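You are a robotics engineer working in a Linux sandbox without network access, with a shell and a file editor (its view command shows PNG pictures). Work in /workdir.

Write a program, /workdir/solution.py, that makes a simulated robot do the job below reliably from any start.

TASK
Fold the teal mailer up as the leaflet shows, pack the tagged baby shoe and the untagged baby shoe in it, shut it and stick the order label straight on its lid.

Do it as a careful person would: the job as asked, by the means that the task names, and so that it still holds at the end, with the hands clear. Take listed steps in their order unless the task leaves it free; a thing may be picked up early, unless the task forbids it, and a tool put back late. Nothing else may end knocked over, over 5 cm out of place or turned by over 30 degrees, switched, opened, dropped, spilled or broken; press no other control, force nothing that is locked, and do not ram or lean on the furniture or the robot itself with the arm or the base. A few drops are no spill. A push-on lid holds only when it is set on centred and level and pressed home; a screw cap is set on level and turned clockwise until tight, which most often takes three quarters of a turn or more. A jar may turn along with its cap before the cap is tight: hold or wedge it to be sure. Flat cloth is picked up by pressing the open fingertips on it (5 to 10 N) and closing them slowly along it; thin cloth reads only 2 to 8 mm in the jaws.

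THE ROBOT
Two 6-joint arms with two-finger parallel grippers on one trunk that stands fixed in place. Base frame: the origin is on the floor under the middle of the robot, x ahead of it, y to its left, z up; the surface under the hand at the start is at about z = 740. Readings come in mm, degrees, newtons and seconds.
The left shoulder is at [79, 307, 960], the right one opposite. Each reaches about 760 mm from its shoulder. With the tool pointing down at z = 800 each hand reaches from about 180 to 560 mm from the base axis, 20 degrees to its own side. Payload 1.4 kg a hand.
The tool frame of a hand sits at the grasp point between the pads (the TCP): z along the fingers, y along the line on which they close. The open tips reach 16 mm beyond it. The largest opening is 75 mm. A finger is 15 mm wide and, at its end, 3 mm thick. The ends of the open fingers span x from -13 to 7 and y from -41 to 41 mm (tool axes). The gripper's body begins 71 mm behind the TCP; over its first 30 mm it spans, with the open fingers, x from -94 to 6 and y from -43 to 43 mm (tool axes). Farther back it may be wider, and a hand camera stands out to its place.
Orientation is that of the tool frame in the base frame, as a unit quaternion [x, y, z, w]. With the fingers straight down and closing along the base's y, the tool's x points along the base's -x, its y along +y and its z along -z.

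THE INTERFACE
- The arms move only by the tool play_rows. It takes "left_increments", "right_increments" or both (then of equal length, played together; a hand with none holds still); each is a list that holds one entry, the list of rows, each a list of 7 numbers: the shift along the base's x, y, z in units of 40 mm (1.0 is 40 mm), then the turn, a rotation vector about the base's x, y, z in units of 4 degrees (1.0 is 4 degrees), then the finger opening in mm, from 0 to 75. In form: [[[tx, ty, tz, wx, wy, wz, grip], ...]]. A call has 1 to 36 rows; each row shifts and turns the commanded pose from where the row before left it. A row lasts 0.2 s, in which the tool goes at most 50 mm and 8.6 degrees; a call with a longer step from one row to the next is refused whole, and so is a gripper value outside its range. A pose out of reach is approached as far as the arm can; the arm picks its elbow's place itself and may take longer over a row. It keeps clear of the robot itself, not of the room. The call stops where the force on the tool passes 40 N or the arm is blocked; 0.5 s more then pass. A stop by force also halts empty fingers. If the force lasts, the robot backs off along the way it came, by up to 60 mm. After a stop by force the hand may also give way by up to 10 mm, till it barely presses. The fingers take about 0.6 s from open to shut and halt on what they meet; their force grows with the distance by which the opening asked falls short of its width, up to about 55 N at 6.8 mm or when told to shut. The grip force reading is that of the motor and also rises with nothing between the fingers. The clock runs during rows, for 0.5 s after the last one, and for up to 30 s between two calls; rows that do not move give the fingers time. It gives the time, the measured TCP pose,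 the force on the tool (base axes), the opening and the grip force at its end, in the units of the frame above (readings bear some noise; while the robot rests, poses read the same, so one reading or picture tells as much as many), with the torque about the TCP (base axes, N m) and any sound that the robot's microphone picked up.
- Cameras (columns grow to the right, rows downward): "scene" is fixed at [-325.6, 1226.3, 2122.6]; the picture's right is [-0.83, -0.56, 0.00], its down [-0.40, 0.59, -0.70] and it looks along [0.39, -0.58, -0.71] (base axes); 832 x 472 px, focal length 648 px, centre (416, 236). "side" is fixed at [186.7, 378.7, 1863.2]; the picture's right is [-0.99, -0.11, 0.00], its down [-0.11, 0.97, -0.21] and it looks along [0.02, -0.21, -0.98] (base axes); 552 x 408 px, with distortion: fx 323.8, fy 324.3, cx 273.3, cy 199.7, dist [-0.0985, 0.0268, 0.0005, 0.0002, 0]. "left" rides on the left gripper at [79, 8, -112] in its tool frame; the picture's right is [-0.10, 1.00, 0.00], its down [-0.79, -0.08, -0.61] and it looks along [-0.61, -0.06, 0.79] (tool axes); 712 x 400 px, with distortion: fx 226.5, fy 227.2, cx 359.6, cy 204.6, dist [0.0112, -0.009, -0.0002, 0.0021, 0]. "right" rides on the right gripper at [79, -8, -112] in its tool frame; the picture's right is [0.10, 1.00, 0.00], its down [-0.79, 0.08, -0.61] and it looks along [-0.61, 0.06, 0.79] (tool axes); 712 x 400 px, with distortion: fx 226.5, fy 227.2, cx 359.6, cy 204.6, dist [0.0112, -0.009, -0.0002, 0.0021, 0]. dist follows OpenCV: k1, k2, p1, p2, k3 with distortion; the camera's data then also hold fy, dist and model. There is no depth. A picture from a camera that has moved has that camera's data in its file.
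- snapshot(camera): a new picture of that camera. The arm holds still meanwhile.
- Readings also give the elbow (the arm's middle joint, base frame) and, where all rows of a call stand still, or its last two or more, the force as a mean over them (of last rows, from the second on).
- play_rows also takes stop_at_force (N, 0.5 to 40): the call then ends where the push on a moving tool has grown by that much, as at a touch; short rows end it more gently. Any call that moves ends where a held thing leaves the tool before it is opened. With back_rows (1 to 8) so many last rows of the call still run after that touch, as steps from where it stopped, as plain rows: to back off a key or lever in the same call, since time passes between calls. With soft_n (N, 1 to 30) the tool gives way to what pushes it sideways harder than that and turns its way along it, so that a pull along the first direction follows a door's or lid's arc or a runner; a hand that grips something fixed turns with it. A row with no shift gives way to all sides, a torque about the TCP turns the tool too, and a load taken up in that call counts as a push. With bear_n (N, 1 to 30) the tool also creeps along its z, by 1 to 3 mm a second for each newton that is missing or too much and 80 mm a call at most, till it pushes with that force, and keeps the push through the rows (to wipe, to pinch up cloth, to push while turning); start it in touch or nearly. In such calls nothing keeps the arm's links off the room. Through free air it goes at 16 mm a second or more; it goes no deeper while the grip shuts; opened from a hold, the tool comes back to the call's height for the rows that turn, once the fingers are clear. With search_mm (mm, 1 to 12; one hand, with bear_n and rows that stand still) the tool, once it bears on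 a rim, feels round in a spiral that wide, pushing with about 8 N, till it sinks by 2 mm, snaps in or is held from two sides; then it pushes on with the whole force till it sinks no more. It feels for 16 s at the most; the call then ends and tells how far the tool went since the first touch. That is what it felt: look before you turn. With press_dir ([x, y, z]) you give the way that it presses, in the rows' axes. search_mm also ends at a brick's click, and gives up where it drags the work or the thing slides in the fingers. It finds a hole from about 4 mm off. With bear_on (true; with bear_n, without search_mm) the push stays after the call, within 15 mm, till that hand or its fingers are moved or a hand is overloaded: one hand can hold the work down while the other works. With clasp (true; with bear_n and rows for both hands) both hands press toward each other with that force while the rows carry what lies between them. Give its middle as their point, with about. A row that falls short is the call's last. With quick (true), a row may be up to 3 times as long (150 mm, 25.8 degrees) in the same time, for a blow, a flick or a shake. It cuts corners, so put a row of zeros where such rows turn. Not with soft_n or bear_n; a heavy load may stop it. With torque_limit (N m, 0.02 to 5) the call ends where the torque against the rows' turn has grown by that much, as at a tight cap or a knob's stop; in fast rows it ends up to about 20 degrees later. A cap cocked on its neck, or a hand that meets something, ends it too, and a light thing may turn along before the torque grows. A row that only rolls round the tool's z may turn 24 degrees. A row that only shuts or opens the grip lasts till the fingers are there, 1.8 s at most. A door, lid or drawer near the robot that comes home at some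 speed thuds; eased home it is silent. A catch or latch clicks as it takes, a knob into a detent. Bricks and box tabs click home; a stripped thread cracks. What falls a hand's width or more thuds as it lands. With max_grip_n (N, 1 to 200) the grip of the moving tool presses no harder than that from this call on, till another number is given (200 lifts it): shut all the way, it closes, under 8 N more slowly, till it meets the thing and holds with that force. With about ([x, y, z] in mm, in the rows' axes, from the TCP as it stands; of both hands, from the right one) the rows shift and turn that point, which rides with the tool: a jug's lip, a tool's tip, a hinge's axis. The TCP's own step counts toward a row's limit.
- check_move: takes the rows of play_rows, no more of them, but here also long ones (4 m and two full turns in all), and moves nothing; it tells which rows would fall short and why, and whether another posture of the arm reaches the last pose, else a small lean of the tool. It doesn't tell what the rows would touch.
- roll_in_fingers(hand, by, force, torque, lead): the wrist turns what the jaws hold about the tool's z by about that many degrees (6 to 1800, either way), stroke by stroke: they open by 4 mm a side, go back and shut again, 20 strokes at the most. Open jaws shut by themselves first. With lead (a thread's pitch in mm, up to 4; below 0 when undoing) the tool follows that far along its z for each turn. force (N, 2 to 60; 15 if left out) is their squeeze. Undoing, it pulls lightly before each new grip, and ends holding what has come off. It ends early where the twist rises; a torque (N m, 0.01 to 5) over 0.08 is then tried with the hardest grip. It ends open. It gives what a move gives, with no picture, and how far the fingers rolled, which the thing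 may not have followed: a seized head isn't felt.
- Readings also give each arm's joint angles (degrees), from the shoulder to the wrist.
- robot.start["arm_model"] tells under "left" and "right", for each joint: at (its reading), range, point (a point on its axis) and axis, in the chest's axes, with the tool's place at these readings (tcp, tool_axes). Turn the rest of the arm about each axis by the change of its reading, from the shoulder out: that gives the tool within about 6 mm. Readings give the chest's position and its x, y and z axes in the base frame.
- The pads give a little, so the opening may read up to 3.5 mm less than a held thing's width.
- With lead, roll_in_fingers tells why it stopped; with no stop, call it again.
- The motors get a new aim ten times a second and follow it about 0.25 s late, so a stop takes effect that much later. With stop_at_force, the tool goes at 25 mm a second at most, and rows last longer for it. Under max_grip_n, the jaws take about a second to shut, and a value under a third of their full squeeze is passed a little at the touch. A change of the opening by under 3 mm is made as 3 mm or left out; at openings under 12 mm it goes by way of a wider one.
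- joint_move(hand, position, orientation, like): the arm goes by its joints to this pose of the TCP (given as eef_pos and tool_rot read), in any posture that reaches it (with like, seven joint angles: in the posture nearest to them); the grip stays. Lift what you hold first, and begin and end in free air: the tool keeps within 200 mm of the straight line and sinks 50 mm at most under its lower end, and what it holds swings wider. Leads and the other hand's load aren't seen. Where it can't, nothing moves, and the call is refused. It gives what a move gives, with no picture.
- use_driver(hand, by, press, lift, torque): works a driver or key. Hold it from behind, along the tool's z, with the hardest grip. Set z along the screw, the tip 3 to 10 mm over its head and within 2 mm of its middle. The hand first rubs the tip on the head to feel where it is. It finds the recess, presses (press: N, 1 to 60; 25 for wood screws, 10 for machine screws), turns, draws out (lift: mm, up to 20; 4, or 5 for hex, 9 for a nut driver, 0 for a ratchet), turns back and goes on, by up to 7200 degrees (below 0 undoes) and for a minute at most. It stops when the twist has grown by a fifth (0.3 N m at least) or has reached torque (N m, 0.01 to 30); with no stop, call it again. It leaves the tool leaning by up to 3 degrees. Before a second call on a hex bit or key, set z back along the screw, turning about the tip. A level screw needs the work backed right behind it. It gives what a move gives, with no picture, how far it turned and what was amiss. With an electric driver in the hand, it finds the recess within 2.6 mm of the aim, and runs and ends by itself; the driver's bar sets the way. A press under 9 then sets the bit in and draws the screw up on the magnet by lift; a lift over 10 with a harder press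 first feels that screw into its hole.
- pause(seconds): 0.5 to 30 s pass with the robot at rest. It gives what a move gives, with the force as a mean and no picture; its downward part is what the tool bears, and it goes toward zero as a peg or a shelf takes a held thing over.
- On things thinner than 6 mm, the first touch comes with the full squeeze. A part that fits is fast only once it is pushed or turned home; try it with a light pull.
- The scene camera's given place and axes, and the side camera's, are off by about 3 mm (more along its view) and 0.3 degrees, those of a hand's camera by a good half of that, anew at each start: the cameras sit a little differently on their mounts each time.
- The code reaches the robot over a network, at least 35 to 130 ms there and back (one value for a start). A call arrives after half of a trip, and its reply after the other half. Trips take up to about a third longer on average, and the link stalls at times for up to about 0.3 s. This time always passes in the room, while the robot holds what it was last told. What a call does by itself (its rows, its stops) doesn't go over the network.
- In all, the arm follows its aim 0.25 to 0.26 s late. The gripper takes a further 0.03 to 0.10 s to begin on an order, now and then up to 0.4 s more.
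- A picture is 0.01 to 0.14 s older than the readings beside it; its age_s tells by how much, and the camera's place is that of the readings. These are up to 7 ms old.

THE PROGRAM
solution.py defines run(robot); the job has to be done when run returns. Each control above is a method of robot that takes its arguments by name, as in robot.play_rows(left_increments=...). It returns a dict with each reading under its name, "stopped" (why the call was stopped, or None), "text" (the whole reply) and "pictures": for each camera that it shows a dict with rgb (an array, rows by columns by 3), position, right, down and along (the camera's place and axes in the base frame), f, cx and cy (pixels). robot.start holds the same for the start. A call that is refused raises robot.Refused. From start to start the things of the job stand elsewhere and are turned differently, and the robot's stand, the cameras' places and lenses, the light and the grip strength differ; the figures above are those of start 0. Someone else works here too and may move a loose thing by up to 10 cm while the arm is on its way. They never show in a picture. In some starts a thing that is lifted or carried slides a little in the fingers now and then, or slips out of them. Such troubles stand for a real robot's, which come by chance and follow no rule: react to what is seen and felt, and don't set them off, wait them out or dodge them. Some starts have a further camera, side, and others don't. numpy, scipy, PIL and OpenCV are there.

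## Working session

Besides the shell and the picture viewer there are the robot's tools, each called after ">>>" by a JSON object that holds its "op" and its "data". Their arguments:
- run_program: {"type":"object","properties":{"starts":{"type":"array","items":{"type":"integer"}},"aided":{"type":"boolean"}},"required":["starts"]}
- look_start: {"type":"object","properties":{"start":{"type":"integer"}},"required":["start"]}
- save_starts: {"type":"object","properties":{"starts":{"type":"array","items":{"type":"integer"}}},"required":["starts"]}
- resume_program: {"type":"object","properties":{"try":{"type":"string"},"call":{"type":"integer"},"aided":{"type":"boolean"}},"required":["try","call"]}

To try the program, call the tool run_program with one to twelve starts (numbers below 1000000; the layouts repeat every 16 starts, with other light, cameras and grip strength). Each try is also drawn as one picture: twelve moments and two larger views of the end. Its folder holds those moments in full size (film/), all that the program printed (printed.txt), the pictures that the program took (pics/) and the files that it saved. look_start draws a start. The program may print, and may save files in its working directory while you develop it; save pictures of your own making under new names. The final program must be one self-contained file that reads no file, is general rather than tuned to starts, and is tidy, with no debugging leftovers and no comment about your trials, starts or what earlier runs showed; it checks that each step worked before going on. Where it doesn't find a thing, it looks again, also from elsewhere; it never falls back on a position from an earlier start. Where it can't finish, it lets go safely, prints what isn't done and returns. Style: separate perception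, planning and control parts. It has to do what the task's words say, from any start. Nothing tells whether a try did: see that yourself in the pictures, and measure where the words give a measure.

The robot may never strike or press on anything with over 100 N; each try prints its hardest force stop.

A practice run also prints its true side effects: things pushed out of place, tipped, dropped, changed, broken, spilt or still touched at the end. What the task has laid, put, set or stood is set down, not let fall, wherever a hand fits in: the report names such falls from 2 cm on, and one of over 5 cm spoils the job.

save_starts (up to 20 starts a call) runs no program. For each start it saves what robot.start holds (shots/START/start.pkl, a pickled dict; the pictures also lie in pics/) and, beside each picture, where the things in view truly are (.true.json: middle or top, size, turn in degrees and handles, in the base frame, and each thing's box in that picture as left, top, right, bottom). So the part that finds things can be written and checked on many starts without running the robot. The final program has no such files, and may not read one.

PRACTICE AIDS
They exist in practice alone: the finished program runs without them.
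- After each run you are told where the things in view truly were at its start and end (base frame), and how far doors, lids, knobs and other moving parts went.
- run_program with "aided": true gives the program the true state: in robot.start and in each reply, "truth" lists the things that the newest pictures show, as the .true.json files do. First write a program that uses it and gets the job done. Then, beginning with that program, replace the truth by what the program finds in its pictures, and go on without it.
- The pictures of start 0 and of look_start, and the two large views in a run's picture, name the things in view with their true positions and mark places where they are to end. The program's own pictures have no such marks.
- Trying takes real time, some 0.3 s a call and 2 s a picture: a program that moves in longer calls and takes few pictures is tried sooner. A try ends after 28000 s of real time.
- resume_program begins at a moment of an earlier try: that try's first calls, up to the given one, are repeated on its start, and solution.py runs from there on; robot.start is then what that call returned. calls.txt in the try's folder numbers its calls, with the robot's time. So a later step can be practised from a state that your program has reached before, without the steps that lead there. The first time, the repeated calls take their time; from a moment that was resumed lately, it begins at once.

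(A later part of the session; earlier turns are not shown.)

```bash
cd /workdir && ls && wc -l src/*.py
```

```text
__pycache__
build.py
dev.py
dry.py
dry2.py
dryall.sh
ed.py
ex.py
flat.py
harness.py
kin.py
lg.sh
lib.py
lib2.py
lib_old.py
off.py
pics
runs
shots
show.py
smoke.py
solution.py
src
src_old
start0
tmp
util.py
   320 src/a_geometry.py
   120 src/b_mailer.py
   616 src/c_perception.py
   573 src/d_recipes.py
   372 src/d_routes.py
   294 src/e_control.py
   529 src/f_job.py
  2824 total
```

```bash
cd /workdir && cat src/a_geometry.py src/b_mailer.py
```

```text
"""Folds a card mailer, packs two baby shoes in it, shuts it and labels it.

The parts, in order: geometry, models of the things, perception, planning, control, the job.
"""

import contextlib
import copy
import itertools
import re

import cv2
import numpy as np
from scipy.optimize import least_squares
from scipy.spatial.transform import Rotation

# =============================================================================
# Geometry (mm and degrees; poses are 4 x 4 matrices)
# =============================================================================

X, Y, Z = np.eye(3)
HANDS = ("left", "right")
SIDE = {"left": 1, "right": -1}
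OTHER = {"left": "right", "right": "left"}
TABLE_Z = 740.0


class Failed(Exception):
    """A step could not be done."""


def unit(v):
    v = np.asarray(v, float)
    return v / np.linalg.norm(v, axis=-1, keepdims=True)


def cosd(angle):
    return np.cos(np.radians(angle))


def sind(angle):
    return np.sin(np.radians(angle))


def wrap(angle):
    return (angle + 180.0) % 360.0 - 180.0


def pose(rotation=np.eye(3), position=(0, 0, 0)):
    matrix = np.eye(4)
    matrix[:3, :3] = rotation
    matrix[:3, 3] = position
    return matrix


def shift(x=0.0, y=0.0, z=0.0):
    return pose(position=(x, y, z))


def spin(vector):
    """Rotation matrix of a rotation vector in degrees."""
    return cv2.Rodrigues(np.radians(np.asarray(vector, float)))[0]


def spin_vector(rotation):
    return np.degrees(Rotation.from_matrix(rotation).as_rotvec())


def turn(axis, angle, about=(0, 0, 0)):
    rotation = spin(np.asarray(axis, float) * angle)
    return pose(rotation, np.asarray(about) - rotation @ about)


def invert(matrix):
    return pose(matrix[:3, :3].T, -matrix[:3, :3].T @ matrix[:3, 3])


def apply(matrix, points):
    return np.asarray(points, float) @ matrix[:3, :3].T + matrix[:3, 3]


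def planar(x, y, yaw):
    """Frame lying on the table."""
    return shift(x, y, TABLE_Z) @ turn(Z, yaw)


def heading(matrix):
    return np.degrees(np.arctan2(matrix[1, 0], matrix[0, 0]))


def gap(a, b):
    """Distance and angle between two poses."""
    return (np.linalg.norm(a[:3, 3] - b[:3, 3]),
            np.linalg.norm(spin_vector(b[:3, :3] @ a[:3, :3].T)))


def blend(a, b, t):
    rotation = spin(t * spin_vector(b[:3, :3] @ a[:3, :3].T)) @ a[:3, :3]
    return pose(rotation, a[:3, 3] + t * (b[:3, 3] - a[:3, 3]))


def place(rotation, tool_point, target):
    """Tool pose of this rotation that puts a point of the tool on the target."""
    return pose(rotation, np.asarray(target, float) - rotation @ tool_point)


def facing(z, x):
    """Rotation with this z axis and its x axis as near as may be to the given one."""
    z = unit(z)
    x = unit(np.asarray(x, float) - z * (z @ x))
    return np.array([x, np.cross(z, x), z]).T


def rectangle(x0, x1, y0, y1):
    return np.array([[x0, y0], [x1, y0], [x1, y1], [x0, y1]], float)


def raised(points, z=0.0):
    return np.c_[points, np.full(len(points), z)]


class Blocks:
    """Oriented boxes, each given as (frame, lowest corner, highest corner)."""

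    def __init__(self, boxes):
        self.inverses = np.array([invert(frame) for frame, _, _ in boxes])
        self.low, self.high = (np.array([box[k] for box in boxes], float)[:, None] for k in (1, 2))

    def distance(self, points):
        """Distance of each point from the nearest box, negative inside it."""
        local = points @ self.inverses[:, :3, :3].transpose(0, 2, 1) + self.inverses[:, None, :3, 3]
        outside = np.maximum(self.low - local, local - self.high)
        return (np.linalg.norm(np.maximum(outside, 0), axis=2) + np.minimum(outside.max(2), 0)).min(0)

    def clearance(self, spheres):
        return (self.distance(spheres[:, :3]) - spheres[:, 3]).min()


# =============================================================================
# Arm kinematics
# =============================================================================

DOWN = np.diag([-1.0, 1.0, -1.0])
TIP = np.array([0.0, 0.0, 16.0])
JOINT_RANGE = np.array([[-148, 173], [-88, 118], [22, 175], [-88, 88], [2, 178], [-118, 118.0]])
UPPER_ARM = 264.0
FOREARM = np.array([245.0, 0.0, 60.0])
WRIST = 74.0
WRIST_IN_TOOL = np.array([-44.0, 0.0, -166.3])


def arm_root(hand):
    return np.array([60.0, 300.0 * SIDE[hand], 960.0])


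def chain(hand, q):
    """Tool pose, and the places of shoulder, elbow and the two wrist joints."""
    side = SIDE[hand]
    swing = spin(Z * -side * q[0])
    shoulder = arm_root(hand) + swing @ (20.0, 0, 0)
    elbow = shoulder + swing @ spin(Y * q[1]) @ (0, 0, UPPER_ARM)
    wrist = elbow + swing @ spin(Y * (q[1] + q[2] - 90)) @ FOREARM
    pitched = swing @ spin(Y * (q[1] + q[2] + q[3] - 180))
    cross = wrist - pitched @ (0, 0, WRIST)
    rotation = pitched @ spin(X * side * (q[4] - 90)) @ spin(Z * side * q[5]) @ DOWN
    return pose(rotation, cross - rotation @ WRIST_IN_TOOL), np.array([shoulder, elbow, wrist, cross])


def forward(hand, q):
    return chain(hand, q)[0]


def inverse(hand, tool):
    """Joint angles for a tool pose; a pose beyond reach gives a straight elbow."""
    side = SIDE[hand]
    cross = apply(tool, WRIST_IN_TOOL) - arm_root(hand)
    azimuth = np.degrees(np.arctan2(cross[1], cross[0]))
    m = spin(Z * -azimuth) @ tool[:3, :3] @ DOWN
    lean = np.degrees(np.arcsin(np.clip(-m[1, 2], -1, 1)))
    pitch = np.degrees(np.arctan2(m[0, 2], m[2, 2]))
    roll = np.degrees(np.arctan2(m[1, 0], m[1, 1]))
    out = np.hypot(cross[0], cross[1]) - 20 + WRIST * sind(pitch)
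    up = cross[2] + WRIST * cosd(pitch)
    forearm = np.linalg.norm(FOREARM)
    bend = np.arccos(np.clip((out**2 + up**2 - UPPER_ARM**2 - forearm**2) / (2 * UPPER_ARM * forearm), -1, 1))
    shoulder = np.degrees(np.arctan2(out, up)
                          - np.arctan2(forearm * np.sin(bend), UPPER_ARM + forearm * np.cos(bend)))
    elbow = np.degrees(bend + np.arctan2(FOREARM[2], FOREARM[0]))
    return np.array([-side * azimuth, shoulder, elbow, pitch + 180 - shoulder - elbow,
                     90 + side * lean, side * roll])


def joint_torque(hand, q, point, force):
    """Torques (N m) with which the joints make a point of the tool exert a force."""
    tool, (shoulder, elbow, wrist, cross) = chain(hand, q)
    side = SIDE[hand]
    swing = spin(Z * -side * q[0])
    pitched = swing @ spin(Y * (q[1] + q[2] + q[3] - 180))
    axes = np.array([-side * Z, *[swing[:, 1]] * 3, side * pitched[:, 0], -side * tool[:3, 2]])
    levers = apply(tool, point) - np.array([arm_root(hand), shoulder, elbow, wrist, cross, cross])
    return np.cross(axes, levers) @ force / 1000


def joint_margin(q):
    return min((q - JOINT_RANGE[:, 0]).min(), (JOINT_RANGE[:, 1] - q).min())


def gravity_torque(hand, q):
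    """Rough torque (N m) of the arm's own weight on each joint."""
    tool, joints = chain(hand, q)
    swing = spin(Z * -SIDE[hand] * q[0])
    out = joints @ swing[:, 0]
    grip = apply(tool, (-44, 0, -100))
    masses = np.array([1.3, 1.0, 0.5, 1.0])
    places = np.array([out[:2].mean(), out[1:3].mean(), out[3], grip @ swing[:, 0]])
    pitching = [masses[i:] @ (places[i:] - out[i]) for i in range(3)]
    leaning = -SIDE[hand] * (grip - joints[3]) @ swing[:, 1] * cosd(q[1] + q[2] + q[3] - 180)
    return 0.00981 * np.array([0, *pitching, leaning, 0])


def beads(a, b, radius, count):
    """Spheres (x, y, z, radius) along a line."""
    return np.c_[np.linspace(a, b, count), np.broadcast_to(radius, count)]


_FINGER = np.vstack([beads((3, 2, 13), (-3, 11, -60), np.linspace(3, 12, 8), 8),
                     beads((-5, 2, 13), (-74, 11, -60), np.linspace(3, 12, 10), 10),
                     beads((-20, 8, -40), (-35, 8, -40), 9, 2), beads((-20, 11, -60), (-56, 11, -60), 12, 3),
                     [[2, 22, -61, 5]]])
_PALM = np.vstack([beads((-78, y, -86), (-10, y, -86), 20, 4) for y in (-27, 0, 27)]
                  + [beads((2, -38, -64), (2, 38, -64), 4, 2)])
_MOTOR = beads((-44, 0, -120), (-44, 0, -175), 33, 3)
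_STALK = np.vstack([beads((0, 0, -125), (65, 0, -125), 15, 4), [[88, 0, -124, 24]]])

# The parts among an arm's spheres.
_ENDS = np.cumsum([0, len(_FINGER), len(_FINGER), len(_PALM), len(_MOTOR), len(_STALK), 3, 5, 4])
*FINGERS, PALM, MOTOR, STALK, WRIST_JOINTS, LOWER_LINK, UPPER_LINK = map(slice, _ENDS, _ENDS[1:])
HAND, BELOW_ELBOW = slice(WRIST_JOINTS.stop), slice(LOWER_LINK.stop)


def arm_spheres(hand, q, opening):
    """Spheres that cover an arm, from the fingers to the shoulder."""
    tool, (shoulder, elbow, wrist, cross) = chain(hand, q)
    local = np.vstack([(_FINGER + (0, opening / 2, 0, 0)) * (1, sign, 1, 1) for sign in (1, -1)]
                      + [_PALM, _MOTOR, _STALK])
    swing = spin(Z * -SIDE[hand] * q[0])
    ahead = np.cross(swing[:, 1], unit(wrist - cross))
    crook = elbow + swing @ spin(Y * (q[1] + q[2] - 90)) @ (50, 0, FOREARM[2])
    return np.vstack([carried(tool, local),
                      [[*(cross + reach * ahead), 37] for reach in (45, 72)], [[*wrist, 50]],
                      beads(crook, wrist, 38, 5), beads(elbow, shoulder, 48, 4)])


def carried(frame, spheres):
    return np.c_[apply(frame, spheres[:, :3]), spheres[:, 3]]


def clearance(a, b):
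    """Smallest gap between two sets of spheres."""
    return (np.linalg.norm(a[:, None, :3] - b[:, :3], axis=2) - a[:, 3:] - b[:, 3]).min()


def own_gap(spheres):
    """Gap between a hand and its own upper arm."""
    return clearance(spheres[:STALK.stop], spheres[UPPER_LINK])


class ArmModel:
    """Maps motor readings to the true poses of a hand and its camera.

    Its parameters: the joints' offsets, their sag under load, and errors in the camera's mount and the arm's."""

    PLAY = np.array([0.18, 0.06, 0.03, 0.08, 0.08, 0.08])
    PRIOR = np.array([0.0] * 6 + [0.05, 0.05, 0.3, 0.3] + [0.0] * 12)
    SPREAD = np.array([0.3, 1, 1, 4, 4, 4] + [0.03, 0.05, 0.2, 0.2] + [2] * 3 + [0.2] * 3 + [12, 12, 6, 1, 1, 1])

    def __init__(self, hand, mount):
        self.hand, self.mount = hand, mount
        self.finger_shift = np.zeros(3)
        self.adopt(self.PRIOR)

    def adopt(self, params):
        self.params = params
        self.true_mount = pose(spin(params[13:16]) @ self.mount[:3, :3], self.mount[:3, 3] + params[10:13])
        self.root = shift(*params[16:19]) @ turn(params[19:22], 1, arm_root(self.hand))
        return self

    def joint_error(self, torque, lag=0.0):
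        return self.params[:6] + np.r_[0, self.params[6:10], 0] * torque + self.PLAY * np.tanh(lag / 0.2)

    def camera(self, posture):
        q, torque, lag = posture
        return self.root @ forward(self.hand, q + self.joint_error(torque, lag)) @ self.true_mount

    def camera_in_tool(self):
        return shift(*self.finger_shift) @ self.mount

    def tool(self, posture):
        return self.camera(posture) @ invert(self.camera_in_tool())

    def tool_at(self, q):
        return self.tool((q, gravity_torque(self.hand, q), 0.0))

    def joints(self, tool):
        """Motor angles at which the fingers truly take this pose."""
        q = inverse(self.hand, invert(self.root) @ tool @ self.camera_in_tool() @ invert(self.true_mount))
        return q - self.joint_error(gravity_torque(self.hand, q - self.params[:6]))

    def reach(self, tool):
        """The same within the joints' ranges: at a limit the fingertips keep their place and the hand leans."""
        low, high = JOINT_RANGE.T + [[2], [-2]]
        q = self.joints(tool)
        for _ in range(12):
            if joint_margin(q) > 1.5:
                break
            q = self.joints(place(self.tool_at(np.clip(q, low, high))[:3, :3], TIP, apply(tool, TIP)))
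        return np.clip(q, low, high)

    def spheres(self, q, opening):
        """Spheres that cover the arm at these motor angles."""
        return carried(self.root, arm_spheres(self.hand, q + self.params[:6], opening))


# =============================================================================
# The things
# =============================================================================

# The mailer's frame lies at the middle of its base, x to its right, y toward the lid.
CARD = 1.7
WALL_Y, WALL_H = 62.0, 58.1
SIDE_X, TOP_X, INNER_X, INNER_END = 85.9, 143.9, 148.6, 205.5
EAR_X, EAR_END = 83.3, 140.8
LID_Y, TUCK_Y, TUCK_END = 120.1, 241.8, 294.8
WING_X, WING_END = 77.4, 127.5

_FRONT = [(0, -108.8), (4.5, -109.7), (8.2, -112.2), (10.6, -115.8), (11.5, -120.1), (EAR_X, -120.1)]
_EAR = [(EAR_X, 118.9), (117, 116.4), (EAR_END, 103.1), (EAR_END, 64.0)]
_INNER = [(INNER_X, -59.7), (INNER_END, -56.9), (INNER_END, 56.9), (INNER_X, 59.7)]
_WING = [(80, 121.5), (95.6, 129.5), (107.6, 141.3), (118.9, 158.1), (WING_END, 175.3), (WING_END, 220),
         (WING_X, 237.8)]
_TUCK = [(73.4, TUCK_Y), (73.4, 273), (71, 283), (64.4, 290.9), (53, TUCK_END), (0, TUCK_END)]


def mirrored(half):
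    """A symmetric outline from its right half, counter-clockwise."""
    half = np.array(half, float)
    return np.vstack([half, (half * (-1, 1))[::-1][half[::-1, 0] > 0]])


BLANK_OUTLINE = mirrored(_FRONT + [(x, -y) for x, y in _EAR] + [(TOP_X, -WALL_Y)] + _INNER + [(TOP_X, WALL_Y)]
                         + _EAR[::-1] + _WING + _TUCK)


def _panels():
    """Name -> (parent, a point on the crease, the way the flat panel runs from it, corners)."""
    panels = {
        "base": (None, (0, 0), (0, 0), mirrored([(SIDE_X, -WALL_Y), (SIDE_X, WALL_Y)])),
        "front": ("base", (0, -WALL_Y), (0, -1), mirrored(_FRONT + [(EAR_X, -WALL_Y)])),
        "back": ("base", (0, WALL_Y), (0, 1), mirrored([(EAR_X, WALL_Y), (EAR_X, LID_Y)])),
        "lid": ("back", (0, LID_Y), (0, 1), mirrored([(WING_X, LID_Y), (WING_X, TUCK_Y)])),
        "tuck": ("lid", (0, TUCK_Y), (0, 1), mirrored(_TUCK))}
    ear = np.array(_EAR + [(EAR_X, 64.0)])
    halves = {
        "front ear": ("front", EAR_X, (ear * (1, -1))),
        "back ear": ("back", EAR_X, ear[::-1]),
        "outer": ("base", SIDE_X, [(SIDE_X, -WALL_Y), (TOP_X, -WALL_Y), (TOP_X, WALL_Y), (SIDE_X, WALL_Y)]),
        "top": ("outer", TOP_X, [(TOP_X, -60.0), (INNER_X, -59.7), (INNER_X, 59.7), (TOP_X, 60.0)]),
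        "inner": ("top", INNER_X, _INNER),
        "wing": ("lid", WING_X, [(WING_X, 121.5)] + _WING)}
    for hand in HANDS:
        sign = -SIDE[hand]
        for name, (parent, x, corners) in halves.items():
            parent = parent if parent in panels else f"{hand} {parent}"
            panels[f"{hand} {name}"] = (parent, (sign * x, 0), (sign, 0), (np.array(corners) * (sign, 1))[::sign])
    return panels


PANELS = _panels()
PANEL_CORNERS = [raised(panel[3], CARD / 2) for panel in PANELS.values()]


class Mailer:
    """Where the mailer lies and how far each of its creases is folded."""

    def __init__(self, frame, folds=None):
        self.frame = frame
        self.folds = dict.fromkeys(PANELS, 0.0) | (folds or {})

    def with_folds(self, folds):
        return Mailer(self.frame, self.folds | folds)

    def frames(self):
        """For each panel the pose that takes its place in the flat blank to the room."""
        frames = {None: self.frame}
        for name, (parent, crease, run, _) in PANELS.items():
            frames[name] = frames[parent] @ turn((run[1], -run[0], 0), self.folds[name], (*crease, CARD / 2))
        return np.array([frames[name] for name in PANELS])

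    def polygons(self):
        return [apply(frame, corners) for frame, corners in zip(self.frames(), PANEL_CORNERS)]

    def boxes(self):
        return [(frame, corners.min(0) - Z, corners.max(0) + Z) for frame, corners in zip(self.frames(), PANEL_CORNERS)]

    def moved_to(self, frame):
        return Mailer(frame, self.folds)


SHOE_LENGTH, SHOE_WIDTH, SHOE_HEIGHT = 111.0, 41.0, 41.0

# The label's frame lies at its middle, y along its long side, away from the end that overhangs the feeder.
LABEL_WIDTH, LABEL_LENGTH, LABEL_ON_LID = 60.0, 85.0, (19.0, 0.0)
FEEDER_HEIGHT = 75.0
FEEDER_TOP = rectangle(-60, 60, -18, 100)
LEAFLET_LEAN = 25.0


def shoe_box(frame):
    half = np.array([SHOE_LENGTH, SHOE_WIDTH]) / 2
    return frame, (*-half, 0), (*half, SHOE_HEIGHT)


class Room:
    """What stands on the table, and where the table ends; until that is seen, anything may stand anywhere."""

    def __init__(self, outline=None, leaflet_foot=640.0, label=None, shoes=()):
        self.outline, self.leaflet_foot, self.label, self.shoes = outline, leaflet_foot, label, list(shoes)

    def support(self, point):
        """How far a point lies inside the table's edge."""
        return cv2.pointPolygonTest(self.outline, (float(point[0]), float(point[1])), True)

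    def fixtures(self):
        leaflet = (shift(self.leaflet_foot, 0, TABLE_Z) @ turn(Y, LEAFLET_LEAN), (0, -900, -50), (300, 900, 380))
        if self.label is None:
            return [leaflet, (shift(z=TABLE_Z), (0, -2000, 0), (2000, 2000, FEEDER_HEIGHT + 20))]
        return [leaflet, (self.label, (*FEEDER_TOP[0], -FEEDER_HEIGHT), (*FEEDER_TOP[2], 0)),
                (self.label, (-LABEL_WIDTH / 2, -LABEL_LENGTH / 2, -2), (LABEL_WIDTH / 2, 0, 3))]

    def shoe_boxes(self, without=None):
        return [shoe_box(frame) for frame in self.shoes if frame is not without]
```

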